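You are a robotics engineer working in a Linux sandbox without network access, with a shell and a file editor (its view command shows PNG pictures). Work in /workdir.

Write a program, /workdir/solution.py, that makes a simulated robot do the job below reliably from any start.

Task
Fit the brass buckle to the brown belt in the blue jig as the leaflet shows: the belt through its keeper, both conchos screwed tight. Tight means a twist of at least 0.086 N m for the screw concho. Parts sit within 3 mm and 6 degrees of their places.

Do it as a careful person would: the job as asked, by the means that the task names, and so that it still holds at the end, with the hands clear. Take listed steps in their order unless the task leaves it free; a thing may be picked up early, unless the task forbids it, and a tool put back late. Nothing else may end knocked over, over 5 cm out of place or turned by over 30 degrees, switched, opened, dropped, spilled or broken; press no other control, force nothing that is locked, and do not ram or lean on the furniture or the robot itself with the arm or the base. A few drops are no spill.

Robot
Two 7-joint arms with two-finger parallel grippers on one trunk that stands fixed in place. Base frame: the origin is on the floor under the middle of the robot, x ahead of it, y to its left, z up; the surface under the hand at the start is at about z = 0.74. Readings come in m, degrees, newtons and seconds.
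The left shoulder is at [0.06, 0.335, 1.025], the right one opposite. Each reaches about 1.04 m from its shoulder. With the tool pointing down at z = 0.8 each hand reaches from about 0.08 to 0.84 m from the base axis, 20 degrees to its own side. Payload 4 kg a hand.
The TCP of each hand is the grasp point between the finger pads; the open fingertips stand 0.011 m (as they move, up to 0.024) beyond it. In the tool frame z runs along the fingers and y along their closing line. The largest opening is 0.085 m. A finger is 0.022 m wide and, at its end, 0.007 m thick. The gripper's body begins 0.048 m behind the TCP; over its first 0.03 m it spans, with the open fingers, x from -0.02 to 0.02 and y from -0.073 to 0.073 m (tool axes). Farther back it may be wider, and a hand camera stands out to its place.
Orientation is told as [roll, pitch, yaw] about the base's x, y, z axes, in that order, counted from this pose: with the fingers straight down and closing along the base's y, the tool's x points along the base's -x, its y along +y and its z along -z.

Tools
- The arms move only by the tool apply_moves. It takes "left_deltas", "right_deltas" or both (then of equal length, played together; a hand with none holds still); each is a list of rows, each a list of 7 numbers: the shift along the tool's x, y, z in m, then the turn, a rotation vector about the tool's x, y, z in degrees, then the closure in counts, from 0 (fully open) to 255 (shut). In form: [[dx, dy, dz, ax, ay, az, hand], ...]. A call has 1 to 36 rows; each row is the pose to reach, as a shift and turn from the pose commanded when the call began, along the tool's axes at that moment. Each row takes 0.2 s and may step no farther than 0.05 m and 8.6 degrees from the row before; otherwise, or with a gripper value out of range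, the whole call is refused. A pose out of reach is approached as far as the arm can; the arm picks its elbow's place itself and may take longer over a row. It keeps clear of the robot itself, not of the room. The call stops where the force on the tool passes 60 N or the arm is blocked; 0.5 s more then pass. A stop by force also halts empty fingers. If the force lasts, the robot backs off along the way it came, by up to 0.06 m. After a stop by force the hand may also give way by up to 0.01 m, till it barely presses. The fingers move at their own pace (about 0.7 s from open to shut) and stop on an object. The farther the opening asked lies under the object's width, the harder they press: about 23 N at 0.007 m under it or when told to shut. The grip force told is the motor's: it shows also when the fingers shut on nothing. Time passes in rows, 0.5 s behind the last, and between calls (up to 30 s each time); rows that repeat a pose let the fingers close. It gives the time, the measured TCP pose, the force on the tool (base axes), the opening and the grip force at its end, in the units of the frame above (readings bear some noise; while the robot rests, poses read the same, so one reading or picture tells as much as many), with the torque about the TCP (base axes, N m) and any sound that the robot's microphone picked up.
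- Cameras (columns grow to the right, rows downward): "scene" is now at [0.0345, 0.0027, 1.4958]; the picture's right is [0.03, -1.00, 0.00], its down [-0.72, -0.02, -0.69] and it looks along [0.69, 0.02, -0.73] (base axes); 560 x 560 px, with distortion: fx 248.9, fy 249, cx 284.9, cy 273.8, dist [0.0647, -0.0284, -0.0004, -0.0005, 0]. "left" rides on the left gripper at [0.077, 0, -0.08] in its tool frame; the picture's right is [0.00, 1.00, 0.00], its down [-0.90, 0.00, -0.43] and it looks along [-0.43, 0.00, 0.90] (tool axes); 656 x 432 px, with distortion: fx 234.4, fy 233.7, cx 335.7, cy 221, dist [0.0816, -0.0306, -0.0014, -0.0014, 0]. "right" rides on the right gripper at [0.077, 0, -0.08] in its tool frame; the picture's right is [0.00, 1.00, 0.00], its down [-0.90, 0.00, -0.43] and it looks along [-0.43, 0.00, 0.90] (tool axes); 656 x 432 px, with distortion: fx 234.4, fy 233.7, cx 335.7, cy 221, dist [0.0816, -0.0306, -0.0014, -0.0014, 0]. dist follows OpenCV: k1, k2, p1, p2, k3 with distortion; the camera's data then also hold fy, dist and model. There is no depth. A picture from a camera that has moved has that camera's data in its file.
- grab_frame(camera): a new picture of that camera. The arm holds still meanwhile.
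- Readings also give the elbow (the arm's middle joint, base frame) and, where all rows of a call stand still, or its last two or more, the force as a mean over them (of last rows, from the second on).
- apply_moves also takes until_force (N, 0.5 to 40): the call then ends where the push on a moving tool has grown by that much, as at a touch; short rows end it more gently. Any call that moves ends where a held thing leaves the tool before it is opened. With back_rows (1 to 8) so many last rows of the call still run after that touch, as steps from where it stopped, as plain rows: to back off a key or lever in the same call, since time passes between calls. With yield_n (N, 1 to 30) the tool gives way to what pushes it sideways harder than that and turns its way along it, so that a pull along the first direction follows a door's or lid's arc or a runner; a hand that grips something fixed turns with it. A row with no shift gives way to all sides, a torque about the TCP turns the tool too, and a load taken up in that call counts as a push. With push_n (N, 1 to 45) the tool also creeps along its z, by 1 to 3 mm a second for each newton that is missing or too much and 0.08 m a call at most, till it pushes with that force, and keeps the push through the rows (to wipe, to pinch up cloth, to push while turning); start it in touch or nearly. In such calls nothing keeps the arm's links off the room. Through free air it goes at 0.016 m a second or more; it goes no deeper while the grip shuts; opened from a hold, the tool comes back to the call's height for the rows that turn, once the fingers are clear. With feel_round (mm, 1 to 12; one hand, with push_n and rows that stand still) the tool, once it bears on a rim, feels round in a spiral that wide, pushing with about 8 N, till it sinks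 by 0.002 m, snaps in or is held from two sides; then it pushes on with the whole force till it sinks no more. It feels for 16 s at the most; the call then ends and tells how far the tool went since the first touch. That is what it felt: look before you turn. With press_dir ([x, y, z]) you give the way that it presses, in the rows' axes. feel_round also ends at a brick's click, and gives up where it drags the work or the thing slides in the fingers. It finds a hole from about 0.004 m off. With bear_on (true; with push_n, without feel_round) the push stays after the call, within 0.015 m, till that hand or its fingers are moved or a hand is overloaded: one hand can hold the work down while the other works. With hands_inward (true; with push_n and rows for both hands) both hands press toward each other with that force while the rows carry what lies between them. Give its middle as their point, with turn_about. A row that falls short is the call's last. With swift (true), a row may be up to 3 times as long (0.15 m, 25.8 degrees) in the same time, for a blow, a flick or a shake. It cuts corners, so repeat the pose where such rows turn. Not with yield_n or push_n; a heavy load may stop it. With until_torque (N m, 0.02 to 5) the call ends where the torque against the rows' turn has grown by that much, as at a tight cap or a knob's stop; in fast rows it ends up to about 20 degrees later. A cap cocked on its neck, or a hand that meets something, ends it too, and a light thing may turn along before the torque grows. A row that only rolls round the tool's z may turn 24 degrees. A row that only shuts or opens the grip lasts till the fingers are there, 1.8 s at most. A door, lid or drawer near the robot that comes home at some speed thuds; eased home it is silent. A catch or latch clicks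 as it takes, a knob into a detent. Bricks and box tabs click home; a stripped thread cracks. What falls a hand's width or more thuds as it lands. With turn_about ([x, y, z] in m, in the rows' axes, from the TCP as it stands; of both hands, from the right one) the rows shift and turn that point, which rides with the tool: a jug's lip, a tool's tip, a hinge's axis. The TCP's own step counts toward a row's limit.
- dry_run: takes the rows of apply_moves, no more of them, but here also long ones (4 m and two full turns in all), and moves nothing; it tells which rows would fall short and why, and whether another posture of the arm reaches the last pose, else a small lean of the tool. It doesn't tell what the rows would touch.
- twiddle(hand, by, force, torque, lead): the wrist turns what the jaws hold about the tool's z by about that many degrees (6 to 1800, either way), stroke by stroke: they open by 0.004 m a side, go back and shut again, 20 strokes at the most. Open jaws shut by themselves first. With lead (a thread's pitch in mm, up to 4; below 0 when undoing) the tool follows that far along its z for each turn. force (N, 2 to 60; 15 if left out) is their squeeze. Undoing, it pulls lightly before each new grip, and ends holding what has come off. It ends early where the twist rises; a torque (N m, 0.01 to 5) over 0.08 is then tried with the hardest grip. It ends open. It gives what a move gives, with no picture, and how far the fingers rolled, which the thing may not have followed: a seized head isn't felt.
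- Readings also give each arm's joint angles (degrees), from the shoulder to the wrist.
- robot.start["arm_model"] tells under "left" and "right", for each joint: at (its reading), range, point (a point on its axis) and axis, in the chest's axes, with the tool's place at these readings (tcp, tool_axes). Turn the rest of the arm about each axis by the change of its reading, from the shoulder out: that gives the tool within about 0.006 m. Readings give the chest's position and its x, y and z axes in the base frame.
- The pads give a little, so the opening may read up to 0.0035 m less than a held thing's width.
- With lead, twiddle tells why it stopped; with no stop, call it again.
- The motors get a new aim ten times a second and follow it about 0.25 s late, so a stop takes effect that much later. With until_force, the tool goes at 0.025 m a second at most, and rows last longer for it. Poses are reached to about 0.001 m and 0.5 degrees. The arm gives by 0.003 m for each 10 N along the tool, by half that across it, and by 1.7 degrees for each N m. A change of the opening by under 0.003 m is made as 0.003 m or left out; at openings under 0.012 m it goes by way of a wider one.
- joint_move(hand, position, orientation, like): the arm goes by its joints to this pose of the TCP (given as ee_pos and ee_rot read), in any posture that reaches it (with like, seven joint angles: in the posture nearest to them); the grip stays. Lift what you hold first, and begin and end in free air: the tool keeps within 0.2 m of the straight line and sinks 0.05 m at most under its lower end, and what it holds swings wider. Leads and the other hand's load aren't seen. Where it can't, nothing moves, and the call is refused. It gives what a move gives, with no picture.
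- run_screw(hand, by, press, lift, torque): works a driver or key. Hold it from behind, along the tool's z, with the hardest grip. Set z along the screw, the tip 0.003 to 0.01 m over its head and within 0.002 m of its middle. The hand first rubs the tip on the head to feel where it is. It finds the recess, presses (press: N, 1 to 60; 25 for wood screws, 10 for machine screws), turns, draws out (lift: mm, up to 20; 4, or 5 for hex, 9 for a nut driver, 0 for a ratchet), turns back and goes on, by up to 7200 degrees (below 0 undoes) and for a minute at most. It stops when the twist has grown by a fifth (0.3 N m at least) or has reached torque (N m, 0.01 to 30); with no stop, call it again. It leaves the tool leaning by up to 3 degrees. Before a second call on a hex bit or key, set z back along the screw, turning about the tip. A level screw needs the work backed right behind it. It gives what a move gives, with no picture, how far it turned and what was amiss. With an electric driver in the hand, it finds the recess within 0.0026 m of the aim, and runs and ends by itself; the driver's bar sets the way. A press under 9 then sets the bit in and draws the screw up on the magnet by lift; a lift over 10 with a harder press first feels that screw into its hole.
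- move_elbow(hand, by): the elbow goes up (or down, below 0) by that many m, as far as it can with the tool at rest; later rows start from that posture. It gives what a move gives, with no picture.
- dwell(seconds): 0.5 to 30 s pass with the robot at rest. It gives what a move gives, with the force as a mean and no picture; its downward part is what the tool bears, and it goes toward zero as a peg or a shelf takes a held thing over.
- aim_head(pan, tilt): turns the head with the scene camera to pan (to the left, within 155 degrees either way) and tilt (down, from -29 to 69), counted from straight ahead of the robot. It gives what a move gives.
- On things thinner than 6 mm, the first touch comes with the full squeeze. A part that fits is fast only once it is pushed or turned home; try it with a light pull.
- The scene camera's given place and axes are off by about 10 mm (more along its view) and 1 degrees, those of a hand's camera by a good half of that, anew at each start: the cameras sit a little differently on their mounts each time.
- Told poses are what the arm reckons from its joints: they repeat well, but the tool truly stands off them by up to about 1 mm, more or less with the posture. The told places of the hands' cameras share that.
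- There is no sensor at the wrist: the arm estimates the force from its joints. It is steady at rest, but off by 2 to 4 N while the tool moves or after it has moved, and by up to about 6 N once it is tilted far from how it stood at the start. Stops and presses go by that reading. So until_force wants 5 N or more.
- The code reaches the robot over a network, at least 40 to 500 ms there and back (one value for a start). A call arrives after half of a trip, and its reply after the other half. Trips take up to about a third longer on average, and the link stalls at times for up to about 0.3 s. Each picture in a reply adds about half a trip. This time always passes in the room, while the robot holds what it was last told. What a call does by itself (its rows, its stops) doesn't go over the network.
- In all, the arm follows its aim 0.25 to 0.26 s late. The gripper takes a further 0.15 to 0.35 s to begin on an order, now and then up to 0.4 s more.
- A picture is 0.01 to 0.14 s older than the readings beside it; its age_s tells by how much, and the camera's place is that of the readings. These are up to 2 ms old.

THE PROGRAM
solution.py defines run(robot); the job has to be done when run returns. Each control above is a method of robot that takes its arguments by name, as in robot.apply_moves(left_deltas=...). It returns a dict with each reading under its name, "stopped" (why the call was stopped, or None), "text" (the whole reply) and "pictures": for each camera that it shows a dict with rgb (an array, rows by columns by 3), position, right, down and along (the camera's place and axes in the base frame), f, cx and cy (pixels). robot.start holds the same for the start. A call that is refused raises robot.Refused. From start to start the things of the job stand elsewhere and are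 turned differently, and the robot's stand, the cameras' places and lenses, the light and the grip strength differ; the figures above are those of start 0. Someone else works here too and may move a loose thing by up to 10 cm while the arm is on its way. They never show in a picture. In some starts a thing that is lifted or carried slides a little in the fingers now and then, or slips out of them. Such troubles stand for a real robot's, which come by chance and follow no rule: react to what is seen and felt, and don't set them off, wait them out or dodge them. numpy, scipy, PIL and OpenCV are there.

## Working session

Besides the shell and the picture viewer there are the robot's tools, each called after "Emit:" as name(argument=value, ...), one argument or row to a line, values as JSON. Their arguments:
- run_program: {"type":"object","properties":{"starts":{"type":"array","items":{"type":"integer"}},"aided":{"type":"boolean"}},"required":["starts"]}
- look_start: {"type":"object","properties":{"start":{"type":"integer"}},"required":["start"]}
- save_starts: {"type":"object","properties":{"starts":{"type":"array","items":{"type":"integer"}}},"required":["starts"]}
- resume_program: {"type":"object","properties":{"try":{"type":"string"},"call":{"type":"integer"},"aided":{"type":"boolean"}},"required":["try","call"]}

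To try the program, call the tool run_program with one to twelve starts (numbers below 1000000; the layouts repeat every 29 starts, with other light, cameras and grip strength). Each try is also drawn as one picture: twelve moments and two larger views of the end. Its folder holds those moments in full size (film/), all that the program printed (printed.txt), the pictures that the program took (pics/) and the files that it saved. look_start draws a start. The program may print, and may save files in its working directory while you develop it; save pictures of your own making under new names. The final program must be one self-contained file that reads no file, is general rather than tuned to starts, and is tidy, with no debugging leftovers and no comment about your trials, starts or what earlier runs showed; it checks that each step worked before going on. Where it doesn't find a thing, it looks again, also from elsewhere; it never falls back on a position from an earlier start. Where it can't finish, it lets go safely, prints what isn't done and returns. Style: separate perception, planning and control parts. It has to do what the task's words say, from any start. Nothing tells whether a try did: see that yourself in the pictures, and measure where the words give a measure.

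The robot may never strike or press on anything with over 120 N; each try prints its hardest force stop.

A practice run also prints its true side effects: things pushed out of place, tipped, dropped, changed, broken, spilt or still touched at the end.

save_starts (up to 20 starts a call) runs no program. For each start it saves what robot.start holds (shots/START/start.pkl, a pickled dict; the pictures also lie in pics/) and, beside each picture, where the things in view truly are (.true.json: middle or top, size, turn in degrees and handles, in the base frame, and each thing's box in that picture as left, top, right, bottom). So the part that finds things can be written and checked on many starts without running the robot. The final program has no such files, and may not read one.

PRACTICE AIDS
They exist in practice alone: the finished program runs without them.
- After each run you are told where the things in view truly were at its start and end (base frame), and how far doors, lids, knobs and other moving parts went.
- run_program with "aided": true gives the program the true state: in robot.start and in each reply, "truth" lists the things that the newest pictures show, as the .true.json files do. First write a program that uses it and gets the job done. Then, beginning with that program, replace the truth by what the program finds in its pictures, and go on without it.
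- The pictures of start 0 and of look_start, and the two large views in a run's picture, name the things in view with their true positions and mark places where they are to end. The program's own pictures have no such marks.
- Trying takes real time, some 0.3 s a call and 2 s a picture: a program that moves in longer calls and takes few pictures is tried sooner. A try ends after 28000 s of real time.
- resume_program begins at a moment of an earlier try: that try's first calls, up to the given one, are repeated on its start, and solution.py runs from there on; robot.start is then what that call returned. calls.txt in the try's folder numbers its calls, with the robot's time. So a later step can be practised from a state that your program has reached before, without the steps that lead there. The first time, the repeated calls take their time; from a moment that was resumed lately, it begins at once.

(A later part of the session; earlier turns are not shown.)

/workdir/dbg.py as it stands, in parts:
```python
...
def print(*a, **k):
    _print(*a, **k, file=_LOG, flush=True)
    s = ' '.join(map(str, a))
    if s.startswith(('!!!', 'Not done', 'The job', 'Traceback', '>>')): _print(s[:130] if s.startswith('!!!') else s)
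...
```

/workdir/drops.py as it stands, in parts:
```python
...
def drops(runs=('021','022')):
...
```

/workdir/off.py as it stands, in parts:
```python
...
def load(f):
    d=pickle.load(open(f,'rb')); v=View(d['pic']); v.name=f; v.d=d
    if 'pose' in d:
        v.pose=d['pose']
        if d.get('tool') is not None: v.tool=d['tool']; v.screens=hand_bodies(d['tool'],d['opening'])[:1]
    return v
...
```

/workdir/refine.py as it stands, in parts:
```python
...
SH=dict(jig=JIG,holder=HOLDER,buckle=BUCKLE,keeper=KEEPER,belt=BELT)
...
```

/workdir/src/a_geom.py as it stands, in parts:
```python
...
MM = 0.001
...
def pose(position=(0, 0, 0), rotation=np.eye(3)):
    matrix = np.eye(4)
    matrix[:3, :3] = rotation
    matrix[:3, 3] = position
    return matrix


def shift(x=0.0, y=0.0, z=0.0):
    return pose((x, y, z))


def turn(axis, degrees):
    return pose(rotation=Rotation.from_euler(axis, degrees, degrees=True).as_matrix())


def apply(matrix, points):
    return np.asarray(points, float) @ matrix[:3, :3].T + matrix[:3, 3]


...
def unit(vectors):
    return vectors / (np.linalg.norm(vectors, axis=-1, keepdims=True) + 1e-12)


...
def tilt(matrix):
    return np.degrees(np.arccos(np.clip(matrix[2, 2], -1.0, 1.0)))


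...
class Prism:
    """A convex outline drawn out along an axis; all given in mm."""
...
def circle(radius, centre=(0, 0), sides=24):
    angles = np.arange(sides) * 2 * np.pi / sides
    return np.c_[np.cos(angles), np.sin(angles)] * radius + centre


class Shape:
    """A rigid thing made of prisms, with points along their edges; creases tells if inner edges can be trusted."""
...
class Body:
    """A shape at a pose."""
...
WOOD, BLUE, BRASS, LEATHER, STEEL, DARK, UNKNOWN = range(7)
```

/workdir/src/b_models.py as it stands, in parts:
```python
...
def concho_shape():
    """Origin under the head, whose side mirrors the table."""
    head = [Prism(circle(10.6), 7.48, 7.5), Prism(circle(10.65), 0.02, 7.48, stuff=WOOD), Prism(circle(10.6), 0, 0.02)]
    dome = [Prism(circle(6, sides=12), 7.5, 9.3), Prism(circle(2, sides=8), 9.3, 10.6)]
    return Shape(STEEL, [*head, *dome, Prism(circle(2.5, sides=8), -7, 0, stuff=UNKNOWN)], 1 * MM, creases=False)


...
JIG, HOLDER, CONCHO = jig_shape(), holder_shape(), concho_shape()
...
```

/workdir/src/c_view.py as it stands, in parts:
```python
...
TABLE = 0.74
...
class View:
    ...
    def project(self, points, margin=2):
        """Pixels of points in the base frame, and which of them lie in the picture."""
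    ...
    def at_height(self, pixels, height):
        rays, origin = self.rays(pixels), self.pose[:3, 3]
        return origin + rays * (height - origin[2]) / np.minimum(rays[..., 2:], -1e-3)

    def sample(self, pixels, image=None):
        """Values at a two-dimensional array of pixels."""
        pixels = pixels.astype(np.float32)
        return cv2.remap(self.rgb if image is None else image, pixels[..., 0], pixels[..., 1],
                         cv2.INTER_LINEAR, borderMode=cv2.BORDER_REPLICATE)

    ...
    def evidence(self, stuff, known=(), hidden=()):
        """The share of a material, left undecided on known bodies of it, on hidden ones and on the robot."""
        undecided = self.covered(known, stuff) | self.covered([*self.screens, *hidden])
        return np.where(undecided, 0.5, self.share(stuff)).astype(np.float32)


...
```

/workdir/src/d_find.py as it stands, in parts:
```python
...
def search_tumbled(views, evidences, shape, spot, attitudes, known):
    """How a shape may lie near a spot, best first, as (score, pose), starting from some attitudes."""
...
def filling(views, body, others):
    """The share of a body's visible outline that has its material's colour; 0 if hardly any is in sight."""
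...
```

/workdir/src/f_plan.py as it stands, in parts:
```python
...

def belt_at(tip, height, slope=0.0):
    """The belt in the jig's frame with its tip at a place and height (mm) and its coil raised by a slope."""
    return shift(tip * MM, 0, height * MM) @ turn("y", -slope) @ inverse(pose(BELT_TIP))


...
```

```bash
cd /workdir && sed -n 300,325p src/h_job.py; cat exp.py; cat t10.py; cat drops.py; cat off.py; cat sm.sh lg.sh; ls runs | tail -30; ls
```

```text
            self.line_up(shift(z=9 * MM) @ nest)
            self.sink(nest[2, 3], [(-1.2, 0), (1.2, 0), (0, 1.2), (0, -1.2)])
            self.line_up(shift(z=0.5 * MM) @ nest)
            self.inspect(THE_BUCKLE)

    def lay_keeper(self):
        """Lays the keeper into its slot, which is so shallow that its rim is felt first."""
        slot = THE_KEEPER.track[-1]
        if self.fetch(THE_KEEPER):
            arm = self.arm
            self.carry(self.jig @ shift(9 * MM, 0, 22 * MM) @ slot)
            self.line_up(shift(9 * MM, 0, 9 * MM) @ slot)
            over = self.touch_down(self.jig[2, 3] + BED)
            if abs(over) > 3.5 * MM:
                raise Trouble("the keeper did not meet the jig where it should")
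            self.hold = inverse(arm.pose) @ shift(z=-over) @ arm.pose @ arm.load.pose
            arm.rise(4 * MM)
            self.line_up(shift(z=6.5 * MM) @ slot)
            arm.load.pose = self.hold
            self.sink(slot[2, 3], [(x, 0) for x in (-0.9, 0.9, -1.8, 1.8)] + [(0, 1.5), (0, -1.5)])
            self.inspect(THE_KEEPER)

    def slide_belt(self, way):
        arm = self.arm
        if arm.feel(self.jig @ way @ inverse(arm.load.pose), 8, stride=3 * MM) > 2 * MM:
            raise Trouble("the belt caught on its way")

def _views(job, spot, label):
    side = min(SIDES, key=lambda side: np.linalg.norm(spot - shoulder(side)))
    ns = []
    arm = job.use(side); arm.set_jaw(0.085)
    for pitch, x, y in ((20, 0.035, 0), (20, 0.045, 0.14), (25, 0.10, 0), (20, 0.045, -0.14)):
        arm.travel(within_reach(side, pose(spot) @ pointing(bearing(side, spot), pitch) @ shift(-x, y, -0.135)), job.around())
        arm.look(); ns.append(_D['n'])
    t = [(t['centre'], t['yaw'], t.get('tilt'), t['foot_top_z']) for t in _D['last']['truth'] if t['name'] == label]
    t = min(t, key=lambda t: np.linalg.norm(np.array(t[0]) - spot), default=None)
    print('>> DROP', label, ns, t)

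def _drop(job, goal, label, rng):
    arm = job.arm
    job.carry(shift(z=30 * MM) @ goal)
    arm.move(within_reach(arm.side, goal @ inverse(arm.load.pose)))
    job.held = None; arm.let_go(14 * MM); arm.rise(50 * MM)
    _views(job, np.r_[goal[:2, 3], TABLE + 0.01], label)

def _take_concho(job, name):
    concho = job.world[name]
    plan = plan_screwing(concho.pose[:3, 3], apply(job.jig, (0, 0, 0.028)), job.around(name))
    arm, grip = job.use(plan.side), plan.grip
    concho.pose = pose(concho.pose[:3, 3]) @ turn("z", plan.pick)
    arm.set_jaw(grip.opening)
    arm.travel(shift(z=22 * MM) @ concho.pose @ grip.tool, job.around())
    concho.pose = confirmed(arm.look(), concho, job.others(name), (2, 2, 0.2, 0.1, 0.1, 0.1), least=0.4).pose
    arm.move(shift(z=15 * MM) @ concho.pose @ grip.tool)
    job.take(name, grip)
    return concho.pose

def run(robot):
    job = _D['job'] = Job(robot)
    rng = np.random.default_rng(int(robot.start['left_ee_pos'][0] * 1e4))
    job.survey(); job.find_conchos(); J = job.jig
    def attempt(f):
        try: f()
        except Trouble:
            job.held = None; job.arm.load = None; job.arm.set_jaw(0.06); job.arm.rise(0.03)
        except Exception: print(traceback.format_exc()[-700:])
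    def concho(name, x, y, z):
        P = _take_concho(job, name); at = apply(J, (x, y, z))
        _drop(job, pose(at, P[:3, :3]) @ turn('y', rng.uniform(-45, 5)), 'screw concho', rng)
    def part(part, x, y, z, roll=0):
        job.hunt(part.name, part.shape, part.period); job.pick(part)
        R = (J @ turn('z', rng.uniform(-25, 25)))[:3, :3]
        if roll: R = (job.arm.pose @ turn('y', roll) @ job.arm.load.pose)[:3, :3]
        _drop(job, pose(apply(J, (x, y, z)), R), _TN[id(part.shape)], rng)
    attempt(lambda: concho(CONCHOS[0], rng.uniform(0.15, 0.19), rng.uniform(-0.07, 0.0), 0.047))
    attempt(lambda: concho(CONCHOS[1], rng.uniform(0.05, 0.12), rng.uniform(-0.02, 0.02), 0.047))
    attempt(lambda: part(THE_KEEPER, rng.uniform(-0.03, 0.03), rng.uniform(-0.055, 0.045), 0.05, rng.choice([0, 40])))
    attempt(lambda: part(THE_BUCKLE, rng.uniform(-0.14, -0.09), rng.uniform(-0.04, -0.01), 0.042))
    attempt(lambda: part(THE_BELT, rng.uniform(-0.02, 0.02), rng.uniform(-0.065, -0.03), 0.042))
from drops import *
from multiprocessing import Pool
SH['concho']=CONCHO
def att(yaws,first,second,order): return [turn('z',y)@turn(order[0],a)@turn(order[1],b) for y in yaws for a in first for b in second]
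ATT=dict(concho=att(range(0,360,30),(0,),(0,37,65,90,120,150,180),'xy'),keeper=att(range(0,180,20),(0,25,-25,55,-55),range(0,180,30),'xy'),
         buckle=att(range(0,360,15),(0,20,-20),(0,30,-30,180),'yx'),belt=att(range(0,360,12),(0,20,-20),(0,40,-40,90,-90),'yx'))
import os; GAIN=os.environ.get('GAIN')
def one(a):
    d,name,fs,t=a; V=[load(f) for f in fs]; sh=SH[name]; t0=time.time()
    known=[Body(SH.get(k,CONCHO),P) for k,P in V[0].d['world'].items()]
    ev=[v.evidence(sh.stuff,known) for v in V]
    c=np.array(t[0]); B=list(blobs(V[0],ev[0],sh,TABLE+0.018,near(c,0.15)))
    if not B: return f'{d} {name} no blob',None
    spot=min(B,key=lambda b:np.linalg.norm(b[0]-c))[0]
    R=search_tumbled(V,ev,sh,spot,ATT[name],known); t1=time.time()-t0
    out=[]
    for s,P in R[:4]:
        F=fit(V,Body(sh,P),known,(3,3,3,6,6,6)); b=Body(sh,P if name=='concho' else F.pose); out.append((s,F.match,filling(V,b,known),b))
    txt=f"{d} {name} blobs{len(B)} {t1:.0f}s true t{t[2]} z{t[3]} | "+' | '.join(f"s{s:.2f} m{m:.2f} t{tilt(b.pose):.0f} z{b.corners[:,2].min()*1000:.0f} d{np.linalg.norm((b.corners.min(0)+b.corners.max(0))/2-c)*1000:.0f}" for s,m,f,b in out[:4])
    best=out[0][3]
    L=Likeness(V,ev,sh,spot,known); ims=[]
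    for v,corner,zoom,g in L.windows:
        im=np.clip(v.sample(corner+grid(np.arange(200),np.arange(200))/zoom)*1.2,0,255).astype(np.uint8)[:,:,::-1].copy() if not GAIN else np.repeat(np.uint8(g[1]*100+127)[...,None],3,2)
        im=cv2.resize(im,None,fx=2,fy=2,interpolation=cv2.INTER_CUBIC)
        cv=paint(best,v.pose[:3,3],(v.project(best.corners,-150)[0]-corner)*zoom*2+0.5,(400,400))
        for m,col in ((cv>0,(0,255,0)),(cv==1,(0,0,255))): cv2.drawContours(im,cv2.findContours(np.uint8(m),cv2.RETR_LIST,cv2.CHAIN_APPROX_NONE)[0],-1,col,1)
        ims.append(im[105:295,105:295])
    return txt,ims
if __name__=='__main__':
    A=[a for a in drops(sys.argv[2:] or ('022',)) if a[1]==sys.argv[1]]
    with Pool(2) as p: R=p.map(one,A)
    for t,_ in R: print(t)
    mont([i for _,ims in R if ims for i in (ims+[ims[0]*0]*3)[:4]],8,'v/m.png')
"the recorded drops"
from refine import *
import re
def drops(runs=('021','022')):
    for r in runs:
        for d in sorted(glob.glob(f'runs/{r}_*')):
            for l in open(d+'/log.txt'):
                m=re.match(r'>> DROP (.*?) (\[.*?\]) (.*)',l)
                if m and m[3]!='None':
                    name={v:k for k,v in TN.items()}[m[1]]
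                    yield d[5:],name,[f'{d}/v{n:03d}.pkl' for n in eval(m[2])],eval(m[3])
"offline helpers"
import pickle,glob,sys,time,json
for _f in sorted(glob.glob('/workdir/src/[a-y]_*.py')): exec(compile(open(_f).read(),_f,'exec'))
from mont import mont
np.set_printoptions(suppress=True,linewidth=200)
U=np.array([1e3,1e3,1e3,57.3,57.3,57.3])
def load(f):
    d=pickle.load(open(f,'rb')); v=View(d['pic']); v.name=f; v.d=d
    if 'pose' in d:
        v.pose=d['pose']
        if d.get('tool') is not None: v.tool=d['tool']; v.screens=hand_bodies(d['tool'],d['opening'])[:1]
    return v
def overlay(v,bodies,others=(),scale=3,pad=15,gain=1.4,allp=True):
    im=np.clip(cv2.resize(v.rgb,None,fx=scale,fy=scale,interpolation=cv2.INTER_CUBIC)*gain,0,255).astype(np.uint8)[:,:,::-1].copy()
    P=[]
    for b in bodies:
        idx,px,ac,ow,st=clear_edges(v,b,[o for o in [*bodies,*others,*v.screens] if o is not b],margin=0.35 if allp else 2.2)
        P.append(px)
        for p in px: cv2.circle(im,tuple(np.round(((p+0.5)*scale-0.5)*16).astype(int)),12,(0,0,255),-1,cv2.LINE_AA,4)
    P=np.vstack(P)
    if len(P)==0 or pad is None: return im
    lo=np.maximum((P.min(0)-pad)*scale,0).astype(int); hi=((P.max(0)+pad)*scale).astype(int)
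    return im[lo[1]:hi[1],lo[0]:hi[0]]
CAM_IN_TOOL=pose((0.0768,0,-0.0805),np.c_[[0,1,0],unit(np.array([-0.9022,0,-0.4312])),unit(np.array([-0.4312,0,0.9022]))])
def truth(s):
    T={}
    for c in ['scene','left','right']:
        for t in json.load(open(f'/workdir/shots/{s}/pics/000_{c}.true.json'))['things']: T[t['name']]=t
    return T
JIGS={0:(.705,0),1:(.655,.1),2:(.705,-.1),3:(.705,0),4:(.705,0),5:(.705,.05),6:(.755,.05),7:(.705,.05),8:(.705,.1),9:(.705,.05),10:(.705,-.1),11:(.705,-.05),12:(.705,.05),13:(.705,.1),14:(.655,-.05),15:(.755,.05),16:(.705,.05),17:(.705,0),18:(.755,-.05),19:(.755,0)}
#!/bin/bash
# sm.sh run... : summary
for r in "$@"; do for d in runs/${r}_*; do echo "== $d"; grep -E "TROUBLE|SLID|FAIL|plan |STEP|short -?[1-9]|Error|Not done|job is done|twiddle" $d/log.txt | sed -E 's/^#([0-9]+).*o[0-9.]+\/[0-9]+/#\1/; s/, /,/g; s/^ +//' | cut -c1-${W:-150}; done; done
#!/bin/bash
# lg.sh run from to : compact log
awk -v a=${2:-0} -v b=${3:-9999} '/^#[0-9]+/{n=substr($1,2)+0} n>=a&&n<=b' $(ls -d runs/$1* | head -1)/log.txt | sed -E 's/lay_buckle\.|lay_keeper\.|thread_belt\.|screw_in\.|fetch\.|survey\.//g; s/ j\[[^]]*\]//; s/, /,/g' | grep -v -E "LOOK${X:-|set_jaw}" | cut -c1-${W:-170}
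008_start0
009_start0
010_start0
011_start0
012_start0
013_start0
014_start0
015_start0
016_start0
017_start0
018_start0
019_start0
020_start1
020_start2
020_start3
020_start4
021_start10
021_start5
021_start6
021_start7
021_start8
021_start9
022_start10
022_start11
022_start12
022_start13
022_start14
022_start15
022_start16
022_start8
body.py
cal0.py
cam.py
crop.py
dbg.py
drops.py
dv.py
exp.py
fithold.py
fitjig.py
fitparts.py
jig.pkl
jig2.pkl
jig3.pkl
lay.py
lg.sh
lib0.py
lib1.py
m0.npy
mk.py
mkx.sh
mont.py
off.py
old
ov.py
pics
refine.py
runs
shots
sm.sh
solution.py
src
start0
t.py
t10.py
t11.py
t2.pkl
t2.py
t3.py
t4.py
t5.py
t6.py
t7.py
t8.py
t9.py
up.py
v
```

```bash
cd /workdir && cat refine.py dv.py mont.py | head -70; python3 - <<'E'
from drops import *
for d,n,fs,t in drops():
    if n=='concho': print(d,[f[-7:-4] for f in fs],t)
E
```

```text
from off import *
def refine(make,params,free,items,reaches=(2.5,2.5,2,2,1.5,1.5,1.5),psig=1.5):
    "items: dicts view, pose, others, sig(6) ; pose prior stays at the first pose"
    p0=dict(params)
    for it in items: it['t']=np.zeros(6)
    n=len(free)+6*len(items)
    for reach in reaches:
        sh=make(params); D=[]
        for f in free:
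            for e in (1e-4,-1e-4):
                q=dict(params); q[f]+=e; pts=make(q).points
                if pts.shape==sh.points.shape: D.append((pts-sh.points)/e); break
            else: raise Exception(f)
        D=np.array(D); H=np.zeros((n,n)); g=np.zeros(n)
        for i,it in enumerate(items):
            v=it['view']; P=it['pose']@from_twist(it['t']); e=find_edges(v,Body(sh,P),[*v.screens,*it['others']],reach)
            T=inverse(v.pose)@P; X=sh.points[e.index]; Xc=apply(T,X); r=e.errors(Xc)
            G=e.planes/np.linalg.norm(Xc,axis=1,keepdims=True)@T[:3,:3]
            J=np.zeros((len(r),n)); J[:,:len(free)]=np.einsum('fnk,nk->nf',D[:,e.index],G)
            o=len(free)+6*i; J[:,o:o+6]=np.c_[G,np.cross(X,G)]
            w=e.weights/(1+(r/(0.3*reach))**2)/0.5**2/max(1,len(r)/100)
            H+=J.T@(J*w[:,None]); g+=J.T@(w*r); it['m']=(np.abs(r)<0.9).sum()/max(e.expected,1)
        sig=np.r_[[psig]*len(free),np.concatenate([np.array(it['sig'])/U for it in items])]
        x=np.r_[[params[f]-p0[f] for f in free],np.concatenate([it['t'] for it in items])]
        A=H+np.diag(sig**-2.); dx=-np.linalg.solve(A,g+x/sig**2); sd=np.sqrt(np.diag(np.linalg.inv(A)))
        for j,f in enumerate(free): params[f]+=dx[j]
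        for i,it in enumerate(items): it['t']+=dx[len(free)+6*i:][:6]
    print('  '.join(f'{f}={params[f]:.2f}({sd[j]:.2f})' for j,f in enumerate(free)))
    print('match',[round(float(it['m']),2) for it in items])
    return make(params)
SH=dict(jig=JIG,holder=HOLDER,buckle=BUCKLE,keeper=KEEPER,belt=BELT)
TN=dict(buckle='brass buckle',keeper='belt keeper',belt='drilled belt strap',concho='screw concho')
def true_pose(v,name,near_to=None):
    ts=[t for t in v.d['truth'] if t['name']==TN[name]]
    t=ts[0] if near_to is None else min(ts,key=lambda t:np.linalg.norm(np.array(t['centre'][:2])-near_to[:2]))
    return shift(*t['centre'][:2],t['foot_top_z'][0]+(0.007 if name=='concho' else 0))@turn('z',t['yaw'])
def others(v,name): return [Body(SH.get(k,CONCHO),P) for k,P in v.d['world'].items() if k!=name]
def old_views(pattern,key):
    mounts=pickle.load(open('jig3.pkl','rb'))[2]; out=[]
    for f in sorted(glob.glob(pattern)):
        v=load(f); v.pose=v.told@mounts[key]; v.screens=[Body(hand_shape(85),v.told@inverse(CAM_IN_TOOL))]; out.append(v)
    return out
"dv.py scale half run:label:n,n,n ... crops round the true thing"
from refine import *
ims=[]; sc=float(sys.argv[1]); half=int(sys.argv[2])
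for a in sys.argv[3:]:
    r,name,ns=a.split(':')
    for n in ns.split(','):
        v=load(glob.glob(f'runs/{r}*/v{int(n):03d}.pkl')[0])
        ts=[t for t in v.d['truth'] if t['name']==TN[name]]
        look=apply(v.tool,(0.045,0,0.135))
        t=min(ts,key=lambda t:np.linalg.norm(np.array(t['centre'])-look)+(0.05 if t.get('tilt',0)==0 and name=='concho' else 0))
        p=v.project(np.array(t['centre']))[0]
        im=cv2.getRectSubPix(v.rgb,(2*half,2*half),tuple(map(float,p)))
        ims.append(np.clip(cv2.resize(im,None,fx=sc,fy=sc,interpolation=cv2.INTER_CUBIC)*1.25,0,255).astype(np.uint8)[:,:,::-1])
mont(ims,6,'v/m.png')
import sys,cv2,numpy as np
def mont(files,cols,out,scale=1.0,crop=None):
    ims=[]
    for f in files:
        im=cv2.imread(f) if isinstance(f,str) else f
        if crop: im=im[crop[1]:crop[3],crop[0]:crop[2]]
        ims.append(cv2.resize(im,None,fx=scale,fy=scale,interpolation=cv2.INTER_CUBIC if scale>1 else cv2.INTER_AREA))
    h=max(i.shape[0] for i in ims);w=max(i.shape[1] for i in ims)
    rows=(len(ims)+cols-1)//cols
    M=np.zeros((rows*h,cols*w,3),np.uint8)
    for k,i in enumerate(ims):
        M[(k//cols)*h:(k//cols)*h+i.shape[0],(k%cols)*w:(k%cols)*w+i.shape[1]]=i
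    cv2.imwrite(out,M)
if __name__=='__main__':
021_start5 ['046', '048', '050'] ([0.669, -0.113, 0.748], -86.0, 37, [0.733, 0.764])
021_start5 ['065', '067', '069'] ([0.697, -0.051, 0.772], -90.0, 37, [0.757, 0.788])
021_start6 ['055', '057', '059'] ([0.736, -0.009, 0.772], -98.0, 37, [0.756, 0.789])
021_start7 ['046', '048', '050'] ([0.666, -0.106, 0.748], -82.0, 37, [0.733, 0.763])
021_start9 ['046', '048', '050'] ([0.731, -0.101, 0.749], 28.0, 180, [0.74, 0.758])
021_start9 ['065', '067', '069'] ([0.719, -0.019, 0.772], -91.0, 37, [0.757, 0.788])
022_start10 ['046', '048', '050', '052'] ([0.704, -0.26, 0.749], -78.0, 180, [0.74, 0.758])
022_start10 ['067', '069', '071', '073'] ([0.7, -0.14, 0.771], -116.0, 150, [0.758, 0.785])
022_start11 ['046', '048', '050', '052'] ([0.649, -0.22, 0.752], -75.0, 114, [0.735, 0.769])
022_start11 ['067', '069', '071', '073'] ([0.724, -0.144, 0.773], -92.0, 0, [0.764, 0.783])
022_start12 ['046', '048', '050', '052'] ([0.634, -0.133, 0.748], -53.0, 37, [0.731, 0.765])
022_start12 ['067', '069', '071', '073'] ([0.712, -0.005, 0.772], -89.0, 37, [0.757, 0.788])
022_start15 ['046', '048', '050', '052'] ([0.743, -0.112, 0.749], -103.0, 0, [0.74, 0.758])
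022_start15 ['067', '069', '071', '073'] ([0.703, -0.021, 0.751], -87.0, 90, [0.74, 0.762])
022_start16 ['046', '048', '050', '052'] ([0.66, -0.11, 0.751], -67.0, 90, [0.738, 0.764])
022_start16 ['067', '069', '071', '073'] ([0.693, -0.052, 0.773], -96.0, 180, [0.764, 0.783])
```

```bash
cd /workdir && python3 dv.py 4 28 022_start12:concho:46,48,52 022_start10:concho:46,48,52 022_start11:concho:46,48,52 022_start15:concho:46,48,52 022_start16:concho:46,48,52 021_start9:concho:46,48,50 021_start5:concho:46,48,50 021_start7:concho:46,48,50
```

```text
(no output)
```

View /workdir/v/m.png

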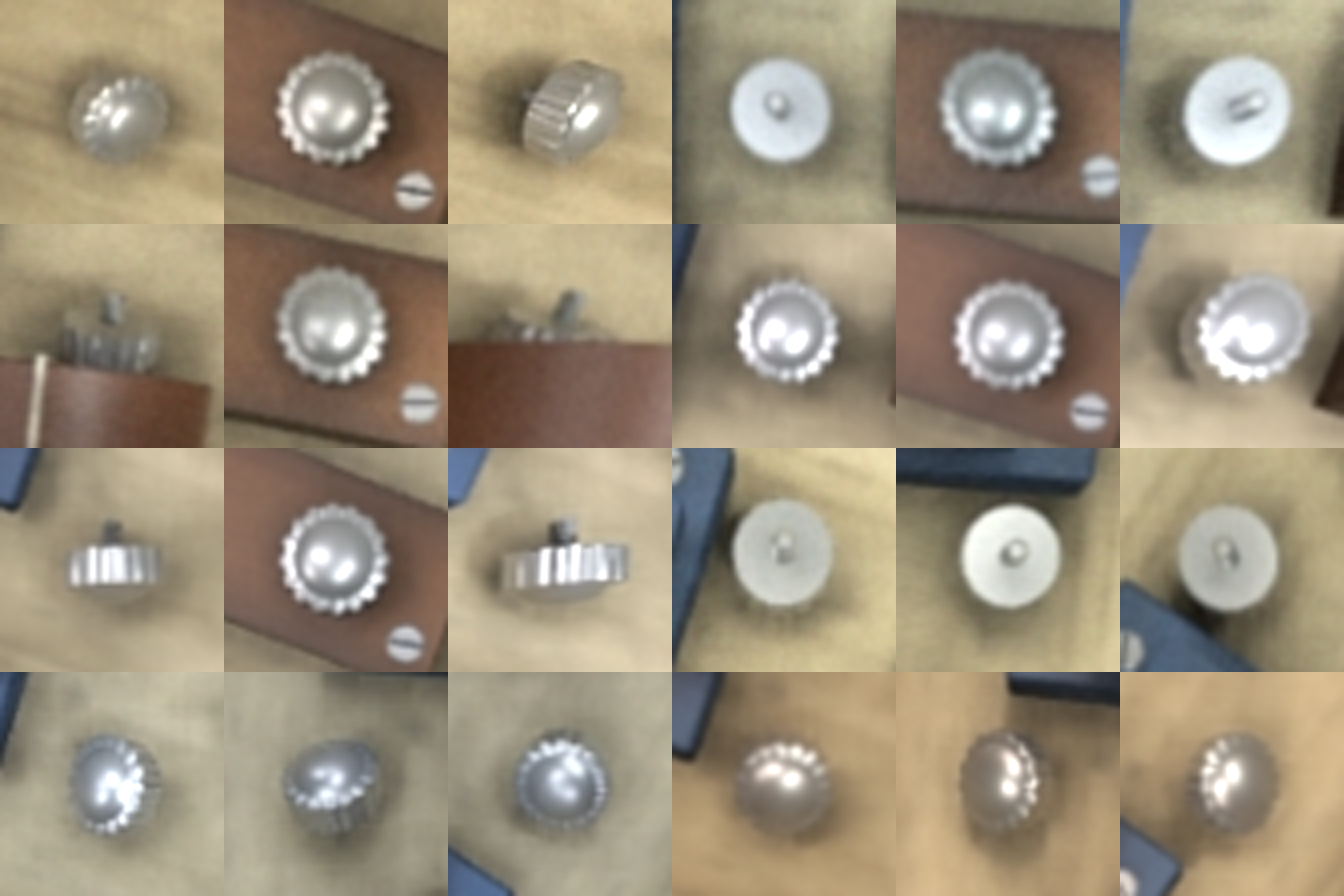

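```bash
cd /workdir && grep -n -A8 "def concho_shape" old/src_020/b_models.py; grep -h -E "concho" runs/020_start[12]/log.txt | grep -E "fit|held|FAIL" | cut -c1-150 | head -30; grep -h -B3 -A3 "left the tool" runs/020_start3/log.txt | cut -c1-330 | head -30
```

```text
52:def concho_shape():
53-    """Origin under the head.  The head's side mirrors what lies round it, so only its top is drawn."""
54-    return Shape(STEEL, [Prism(circle(10.6), 7.2, 7.5), Prism(circle(2.5, sides=8), -7, 7.2, stuff=UNKNOWN)],
55-                 spacing=1 * MM)
56-
57-
58-def tip_length(opening):
59-    """How far the fingertips stand beyond the TCP: they swing forward as they shut."""
60-    return np.sqrt((57.1 * MM) ** 2 - (opening / 2 - 5.5 * MM) ** 2) - 32.5 * MM
     fit  concho m1.00 c1.00 [654.4, -115.3, 756.0] h89.8 t0.0 moved 0.7/0.0 | true [0.655, -0.114] z0.749 h-90.0 t0
     fit  concho m1.00 c1.00 [654.3, -166.5, 756.0] h89.8 t0.0 moved 0.7/0.0 | true [0.655, -0.166] z0.749 h-90.0 t0
     fit  concho m1.00 c0.98 [655.4, -114.6, 755.9] h-36.8 t0.0 moved 1.0/0.0 | true [0.655, -0.114] z0.749 h-90.0 t0
     held concho m0.57 [655.5, -114.2, 774.5] h-36.7 t0.1 d[-0.3, 0.0, -0.1] | true [0.656, -0.114] z0.768 h-90.0 t0
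     held concho m0.71 [656.4, 142.2, 787.9] h42.2 t0.4 d[-0.3, 0.0, -0.2] | true [0.657, 0.142] z0.781 h-12.0 t0
     held concho m0.57 [655.8, 142.0, 779.0] h42.1 t0.2 d[-0.2, -0.1, -0.5] | true [0.656, 0.142] z0.772 h-12.0 t1
     fit  concho m1.00 c0.99 [655.1, -166.3, 754.8] h-39.9 t0.0 moved 0.4/0.0 | true [0.655, -0.166] z0.749 h-90.0 t0
     held concho m0.66 [654.5, -165.8, 772.7] h-39.7 t0.9 d[-0.5, -0.2, -0.8] | true [0.655, -0.166] z0.767 h-90.0 t0
     held concho m0.69 [655.0, 97.5, 789.3] h28.7 t0.3 d[-0.5, -0.1, -0.3] | true [0.656, 0.098] z0.784 h-22.0 t1
     held concho m0.79 [654.5, 98.0, 778.8] h28.7 t0.2 d[-0.4, -0.1, -0.7] | true [0.655, 0.099] z0.773 h-22.0 t1
     fit  concho m1.00 c1.00 [704.9, -315.7, 756.0] h89.6 t0.0 moved 0.4/0.0 | true [0.705, -0.314] z0.749 h-90.0 t0
     fit  concho m1.00 c1.00 [704.5, -367.3, 756.0] h89.6 t0.0 moved 0.2/0.0 | true [0.705, -0.366] z0.749 h-90.0 t0
     fit  concho m0.97 c0.95 [705.2, -314.5, 756.8] h1.3 t0.0 moved 0.5/0.0 | true [0.705, -0.314] z0.749 h-90.0 t0
     held concho m0.50 [705.4, -314.1, 775.6] h1.3 t0.2 d[0.3, 0.1, 0.2] | true [0.705, -0.314] z0.768 h-90.0 t1
     held concho m0.67 [705.3, -58.9, 789.3] h83.1 t0.8 d[-0.2, -0.0, -0.6] | true [0.705, -0.058] z0.782 h-8.0 t1
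     held concho m0.71 [705.3, -58.7, 778.4] h82.6 t0.3 d[-0.1, 0.0, -0.7] | true [0.705, -0.058] z0.771 h-9.0 t1
     fit  concho m1.00 c0.97 [704.3, -366.6, 754.8] h-3.3 t0.0 moved 0.8/0.0 | true [0.705, -0.366] z0.749 h-90.0 t0
     held concho m0.67 [704.7, -366.7, 773.1] h-3.4 t0.6 d[-0.4, -0.2, 0.2] | true [0.706, -0.366] z0.767 h-90.0 t0
     held concho m0.64 [704.5, -103.0, 790.4] h79.5 t0.6 d[-1.1, -0.3, -0.6] | true [0.705, -0.101] z0.785 h-7.0 t1
     held concho m0.76 [704.7, -102.6, 777.7] h79.5 t0.5 d[-1.0, -0.2, -0.7] | true [0.705, -0.101] z0.772 h-7.0 t0
#64 170s l lay_keeper.carry.move [587.2, 66.6, 790.5] [0.0, 20.3, -109.5] j[0, 62, -104] F[0.9, 0.7, 0.1] o38.4/34
#65 LOOK left lay_keeper.carry.check_load
     held keeper m0.98 [588.6, 68.9, 757.3] h70.7 t0.2 d[-0.0, 0.4, -0.1] | true [0.588, 0.069] z0.758 h70.0 t0
#66 174s l lay_keeper.carry.travel [650.3, 9.4, 814.9] [-0.4, 20.3, 166.6] j[17, 34, -31] F[-0.1, 0.5, 0.0] o20.8/2 stopped in row 17 (left hand): the held thing left the tool; the commanded pose is now the measured one
!!! TROUBLE at 66: the left arm did not get there: stopped in row 17 (left hand): the held thing left the tool; the commanded pose is now the measured one
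the left arm did not get there: stopped in row 17 (left hand): the held thing left the tool; the commanded pose is now the measured one
=== STEP after call 66; missing: 4
#67 176s l review.free_hand.put_aside.set_down.carry.move [650.1, 9.1, 833.7] [-0.4, 20.3, 166.6] j[17, 36, -30] F[0.5, -1.1, -0.8] o0.0/25
#68 LOOK left review.free_hand.put_aside.set_down.carry.check_load
--
#137 319s r screw_in.carry.move [701.5, -214.1, 802.1] [-0.2, 17.8, -169.9] j[41, 38, -29] F[1.0, 0.9, -2.0] o21.6/33
#138 LOOK right screw_in.carry.check_load
     held concho m0.67 [704.4, -212.5, 774.3] h10.0 t0.8 d[-0.3, -0.0, -0.7] | true [0.705, -0.214] z0.767 h-90.0 t0
#139 322s r screw_in.carry.travel [701.5, -214.3, 879.8] [-0.2, 17.9, -169.9] j[36, 47, -24] F[1.2, 0.5, -0.4] o0.0/26 stopped in row 5 (right hand): the held thing left the tool; the commanded pose is now the measured one
!!! TROUBLE at 139: the right arm did not get there: stopped in row 5 (right hand): the held thing left the tool; the commanded pose is now the measured one
the right arm did not get there: stopped in row 5 (right hand): the held thing left the tool; the commanded pose is now the measured one
=== STEP after call 139; missing: 2
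#140 323s r review.free_hand.release.let_go.set_jaw [701.4, -214.2, 880.1] [-0.2, 17.8, -169.8] j[36, 47, -24] F[1.2, 1.0, -0.7] o10.0/0
#141 325s r review.free_hand.rise.move [701.5, -214.5, 910.2] [-0.2, 17.9, -169.9] j[34, 51, -23] F[0.8, 0.3, -0.3] o10.0/0
```

```bash
cd /workdir && python3 - <<'E'
from drops import *
import re
for r,lo in (('022_start15',60),('022_start16',40),('022_start11',40)):
    clock={}
    for l in open(f'runs/{r}/log.txt'):
        m=re.match(r'#(\d+) (\d+)s',l)
        if m: clock[int(m[1])+1]=m[2]
    print(r)
    for f in sorted(glob.glob(f'runs/{r}/v*.pkl')):
        n=int(f[-7:-4])
        if n>=lo and n<lo+60:
            d=pickle.load(open(f,'rb'))
            print('  ',n,clock.get(n),[(t['centre'],t['yaw'],t.get('tilt')) for t in d['truth'] or [] if t['name']=='screw concho' and 80<t.get('tilt',0)<120])
E
```

```text
022_start15
   60 151 []
   67 168 [([0.703, -0.021, 0.751], -87.0, 90)]
   69 171 [([0.703, -0.021, 0.751], -87.0, 90)]
   71 174 [([0.703, -0.021, 0.751], -87.0, 90)]
   73 177 [([0.703, -0.021, 0.751], -87.0, 90)]
   75 180 [([0.703, -0.021, 0.751], -87.0, 90)]
   79 194 [([0.703, -0.021, 0.751], -87.0, 90)]
   84 202 [([0.703, -0.021, 0.751], -87.0, 90)]
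   91 222 [([0.703, -0.021, 0.751], -87.0, 90)]
   93 225 [([0.703, -0.021, 0.751], -87.0, 90)]
   95 228 [([0.703, -0.021, 0.751], -87.0, 90)]
   97 231 [([0.703, -0.021, 0.751], -87.0, 90)]
   99 234 [([0.703, -0.021, 0.751], -87.0, 90)]
   102 240 [([0.703, -0.021, 0.751], -87.0, 90)]
   107 249 [([0.703, -0.021, 0.751], -87.0, 90)]
   114 266 [([0.703, -0.021, 0.751], -87.0, 90)]
   116 269 [([0.703, -0.021, 0.751], -87.0, 90)]
   118 272 [([0.703, -0.021, 0.751], -87.0, 90)]
022_start16
   46 116 [([0.66, -0.11, 0.751], -67.0, 90)]
   48 118 [([0.66, -0.11, 0.751], -67.0, 90)]
   50 121 [([0.66, -0.11, 0.751], -67.0, 90)]
   52 124 [([0.66, -0.11, 0.751], -67.0, 90)]
   55 130 [([0.66, -0.11, 0.751], -67.0, 90)]
   60 136 [([0.66, -0.11, 0.751], -67.0, 90)]
   67 150 [([0.66, -0.11, 0.751], -67.0, 90)]
   69 152 [([0.66, -0.11, 0.751], -67.0, 90)]
   71 155 [([0.66, -0.11, 0.751], -67.0, 90)]
   73 158 [([0.66, -0.11, 0.751], -67.0, 90)]
   76 166 [([0.66, -0.11, 0.751], -67.0, 90)]
   79 171 [([0.66, -0.11, 0.751], -67.0, 90)]
   82 176 [([0.66, -0.11, 0.751], -67.0, 90)]
   85 181 [([0.66, -0.11, 0.751], -67.0, 90)]
   90 188 [([0.66, -0.11, 0.751], -67.0, 90)]
   97 203 [([0.66, -0.11, 0.751], -67.0, 90)]
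   99 206 [([0.66, -0.11, 0.751], -67.0, 90)]
022_start11
   46 120 [([0.649, -0.22, 0.752], -75.0, 114)]
   48 123 [([0.649, -0.22, 0.752], -75.0, 114)]
   50 126 [([0.649, -0.22, 0.752], -75.0, 114)]
   52 129 [([0.649, -0.22, 0.752], -75.0, 114)]
   55 135 [([0.649, -0.22, 0.752], -75.0, 114)]
   60 141 [([0.649, -0.22, 0.752], -75.0, 114)]
   67 155 [([0.649, -0.22, 0.752], -75.0, 114)]
   69 158 [([0.649, -0.22, 0.752], -75.0, 114)]
   71 160 [([0.649, -0.22, 0.752], -75.0, 114)]
   73 163 [([0.649, -0.22, 0.752], -75.0, 114)]
   75 166 [([0.649, -0.22, 0.752], -75.0, 114)]
   78 175 [([0.649, -0.22, 0.752], -75.0, 114)]
   83 183 [([0.649, -0.22, 0.752], -75.0, 114)]
   90 201 [([0.649, -0.22, 0.752], -75.0, 114)]
   92 203 [([0.649, -0.22, 0.752], -75.0, 114)]
   94 206 [([0.649, -0.22, 0.752], -75.0, 114)]
   96 209 [([0.649, -0.22, 0.752], -75.0, 114)]
   99 218 [([0.649, -0.22, 0.752], -75.0, 114)]
```

```bash
cd /workdir && cp -r src old/src_022 && python3 - <<'E'
import re
def sub(f,a,b,cnt=1):
    s=open(f).read(); assert a in s,(f,a); open(f,'w').write(s.replace(a,b,cnt))
sub('src/b_models.py','''    dome = [Prism(circle(6, sides=12), 7.5, 9.3), Prism(circle(2, sides=8), 9.3, 10.6)]
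    return Shape(STEEL, [*head, *dome, Prism(circle(2.5, sides=8), -7, 0, stuff=UNKNOWN)], 1 * MM, creases=False)''',
'''    dome = [Prism(circle(7, sides=12), 7.5, 9.5), Prism(circle(3.5, sides=12), 9.5, 11)]
    return Shape(STEEL, [*head, *dome, Prism(circle(2.1, sides=12), -7, 0, stuff=UNKNOWN)], 1 * MM, creases=False)''')
E
cat > t12.py <<'E'
from drops import *
from multiprocessing import Pool
SH['concho']=CONCHO
ATT=[turn('z',y)@turn('y',b) for y in range(0,360,30) for b in (0,37,65,90,120,150,180)]
def one(a):
    d,name,fs,t=a; V=[load(f) for f in fs]; sh=CONCHO
    known=[Body(SH.get(k,CONCHO),P) for k,P in V[0].d['world'].items()]
    ev=[v.evidence(sh.stuff,known) for v in V]
    c=np.array(t[0]); txt=''
    # blob statistics
    v=V[0]; n,lab,st,ce=cv2.connectedComponentsWithStats((ev[0]>0.6).astype(np.uint8)); B=[]
    for i in range(1,n):
        s=v.at_height(ce[i],TABLE+0.018); px=np.linalg.norm(s-v.pose[:3,3])/v.focal[0]
        if np.linalg.norm((s-c)[:2])<0.17 and st[i,4]*px*px>30e-6: B.append((np.linalg.norm((s-c)[:2]),st[i,4]*px*px*1e6,st[i,2:4].max()*px*1e3,s))
    B.sort(key=lambda b:b[0]); txt=' '.join(f'{b[0]*1e3:.0f}:{b[1]:.0f}/{b[2]:.0f}' for b in B[:7])
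    R=search_tumbled(V,ev,sh,B[0][3],ATT,known); P=R[0][1]
    up=P[:3,2]*np.sign(P[2,2]); Q=P if P[2,2]>0 else P@shift(z=7.5*MM)@turn('x',180)
    ring=apply(Q,np.vstack([np.c_[circle(r),np.full(24,7.5)] for r in (5.5,7,8.5)])*MM); out=[]
    for v in V:
        b=v.sample(v.project(ring)[0][None],v.tints)[0,:,2]; q=np.percentile(b,[15,85])
        out.append((round(float(unit(v.pose[:3,3]-Q[:3,3])@up),2),round(float(q[1]-q[0]),2)))
    return f"{d[4:]} true t{t[2]} est t{tilt(P):.0f} s{R[0][0]/len(V):.2f} f{filling(V,Body(sh,P),known):.2f} d{np.linalg.norm(Body(sh,P).middle-c)*1e3:.1f} {sorted(out)[::-1][:3]} | {txt}"
if __name__=='__main__':
    A=[a for a in drops() if a[1]=='concho']
    with Pool(2) as p: print('\n'.join(p.map(one,A)))
E
sed -i 's/^def belt_at/def belt_at/' src/f_plan.py; OMP_NUM_THREADS=1 python3 t12.py
```

```text
start5 true t37 est t144 s2.56 f0.96 d1.6 [(0.89, 0.52), (0.79, 0.52), (0.67, 0.38)] | 2:321/23 124:103/27
start5 true t37 est t35 s4.57 f0.93 d1.3 [(0.91, 0.6), (0.86, 0.55), (0.79, 0.45)] | 2:458/26 67:326/21
start6 true t37 est t146 s4.55 f0.98 d2.9 [(0.92, 0.41), (0.81, 0.42), (0.68, 0.43)] | 5:455/28 80:43/38 97:109/45 160:640/29
start7 true t37 est t142 s2.55 f0.94 d1.2 [(0.9, 0.53), (0.82, 0.48), (0.78, 0.4)] | 2:359/22 104:170/127 105:70/30
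start9 true t180 est t176 s3.94 f0.99 d1.6 [(0.98, 0.14), (0.97, 0.09), (0.97, 0.07)] | 2:486/26 31:33/29
start9 true t37 est t165 s4.87 f0.89 d4.3 [(0.95, 0.35), (0.93, 0.42), (0.9, 0.46)] | 5:438/26 58:35/29 64:165/83 80:455/24
start10 true t180 est t177 s5.27 f0.99 d1.2 [(0.98, 0.11), (0.84, 0.11), (0.84, 0.07)] | 2:458/24 100:2234/123 119:101/44
start10 true t150 est t151 s6.38 f0.95 d1.4 [(0.9, 0.08), (0.79, 0.06), (0.55, 0.11)] | 4:388/23 57:255/117 83:114/68 84:82/70 117:503/25 154:236/104 162:18523/366
start11 true t114 est t94 s1.12 f0.08 d2.8 [(0.05, 0.1), (-0.0, 0.29), (0.0, 0.09)] | 7:43/9 30:116/43 111:78/60 159:34/30
start11 true t0 est t22 s6.88 f0.97 d2.0 [(0.86, 0.35), (0.78, 0.27), (0.59, 0.42)] | 4:543/27 41:40/33 60:101/62 103:37/8 148:232/46
start12 true t37 est t39 s3.39 f0.94 d0.5 [(0.93, 0.56), (0.87, 0.41), (0.77, 0.31)] | 2:276/20 164:255/31
start12 true t37 est t35 s7.58 f0.86 d1.0 [(0.99, 0.67), (0.91, 0.52), (0.84, 0.62)] | 4:411/24 52:195/139 104:71/58 146:196/21
start15 true t0 est t179 s4.92 f0.99 d3.7 [(0.99, 0.33), (0.88, 0.33), (0.83, 0.32)] | 1:414/23
start15 true t90 est t81 s2.58 f0.29 d1.6 [(0.36, 0.85), (0.25, 0.46), (-0.03, 0.54)] | 2:174/21 48:90/50 99:435/24
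start16 true t90 est t97 s1.94 f0.61 d1.5 [(0.05, 0.14), (0.02, 0.48), (-0.02, 0.45)] | 2:175/20 91:31/28 151:106/36
start16 true t180 est t170 s6.38 f0.99 d1.7 [(0.98, 0.13), (0.8, 0.08), (0.79, 0.17)] | 0:475/25 33:81/47 68:179/21 156:51/16
```

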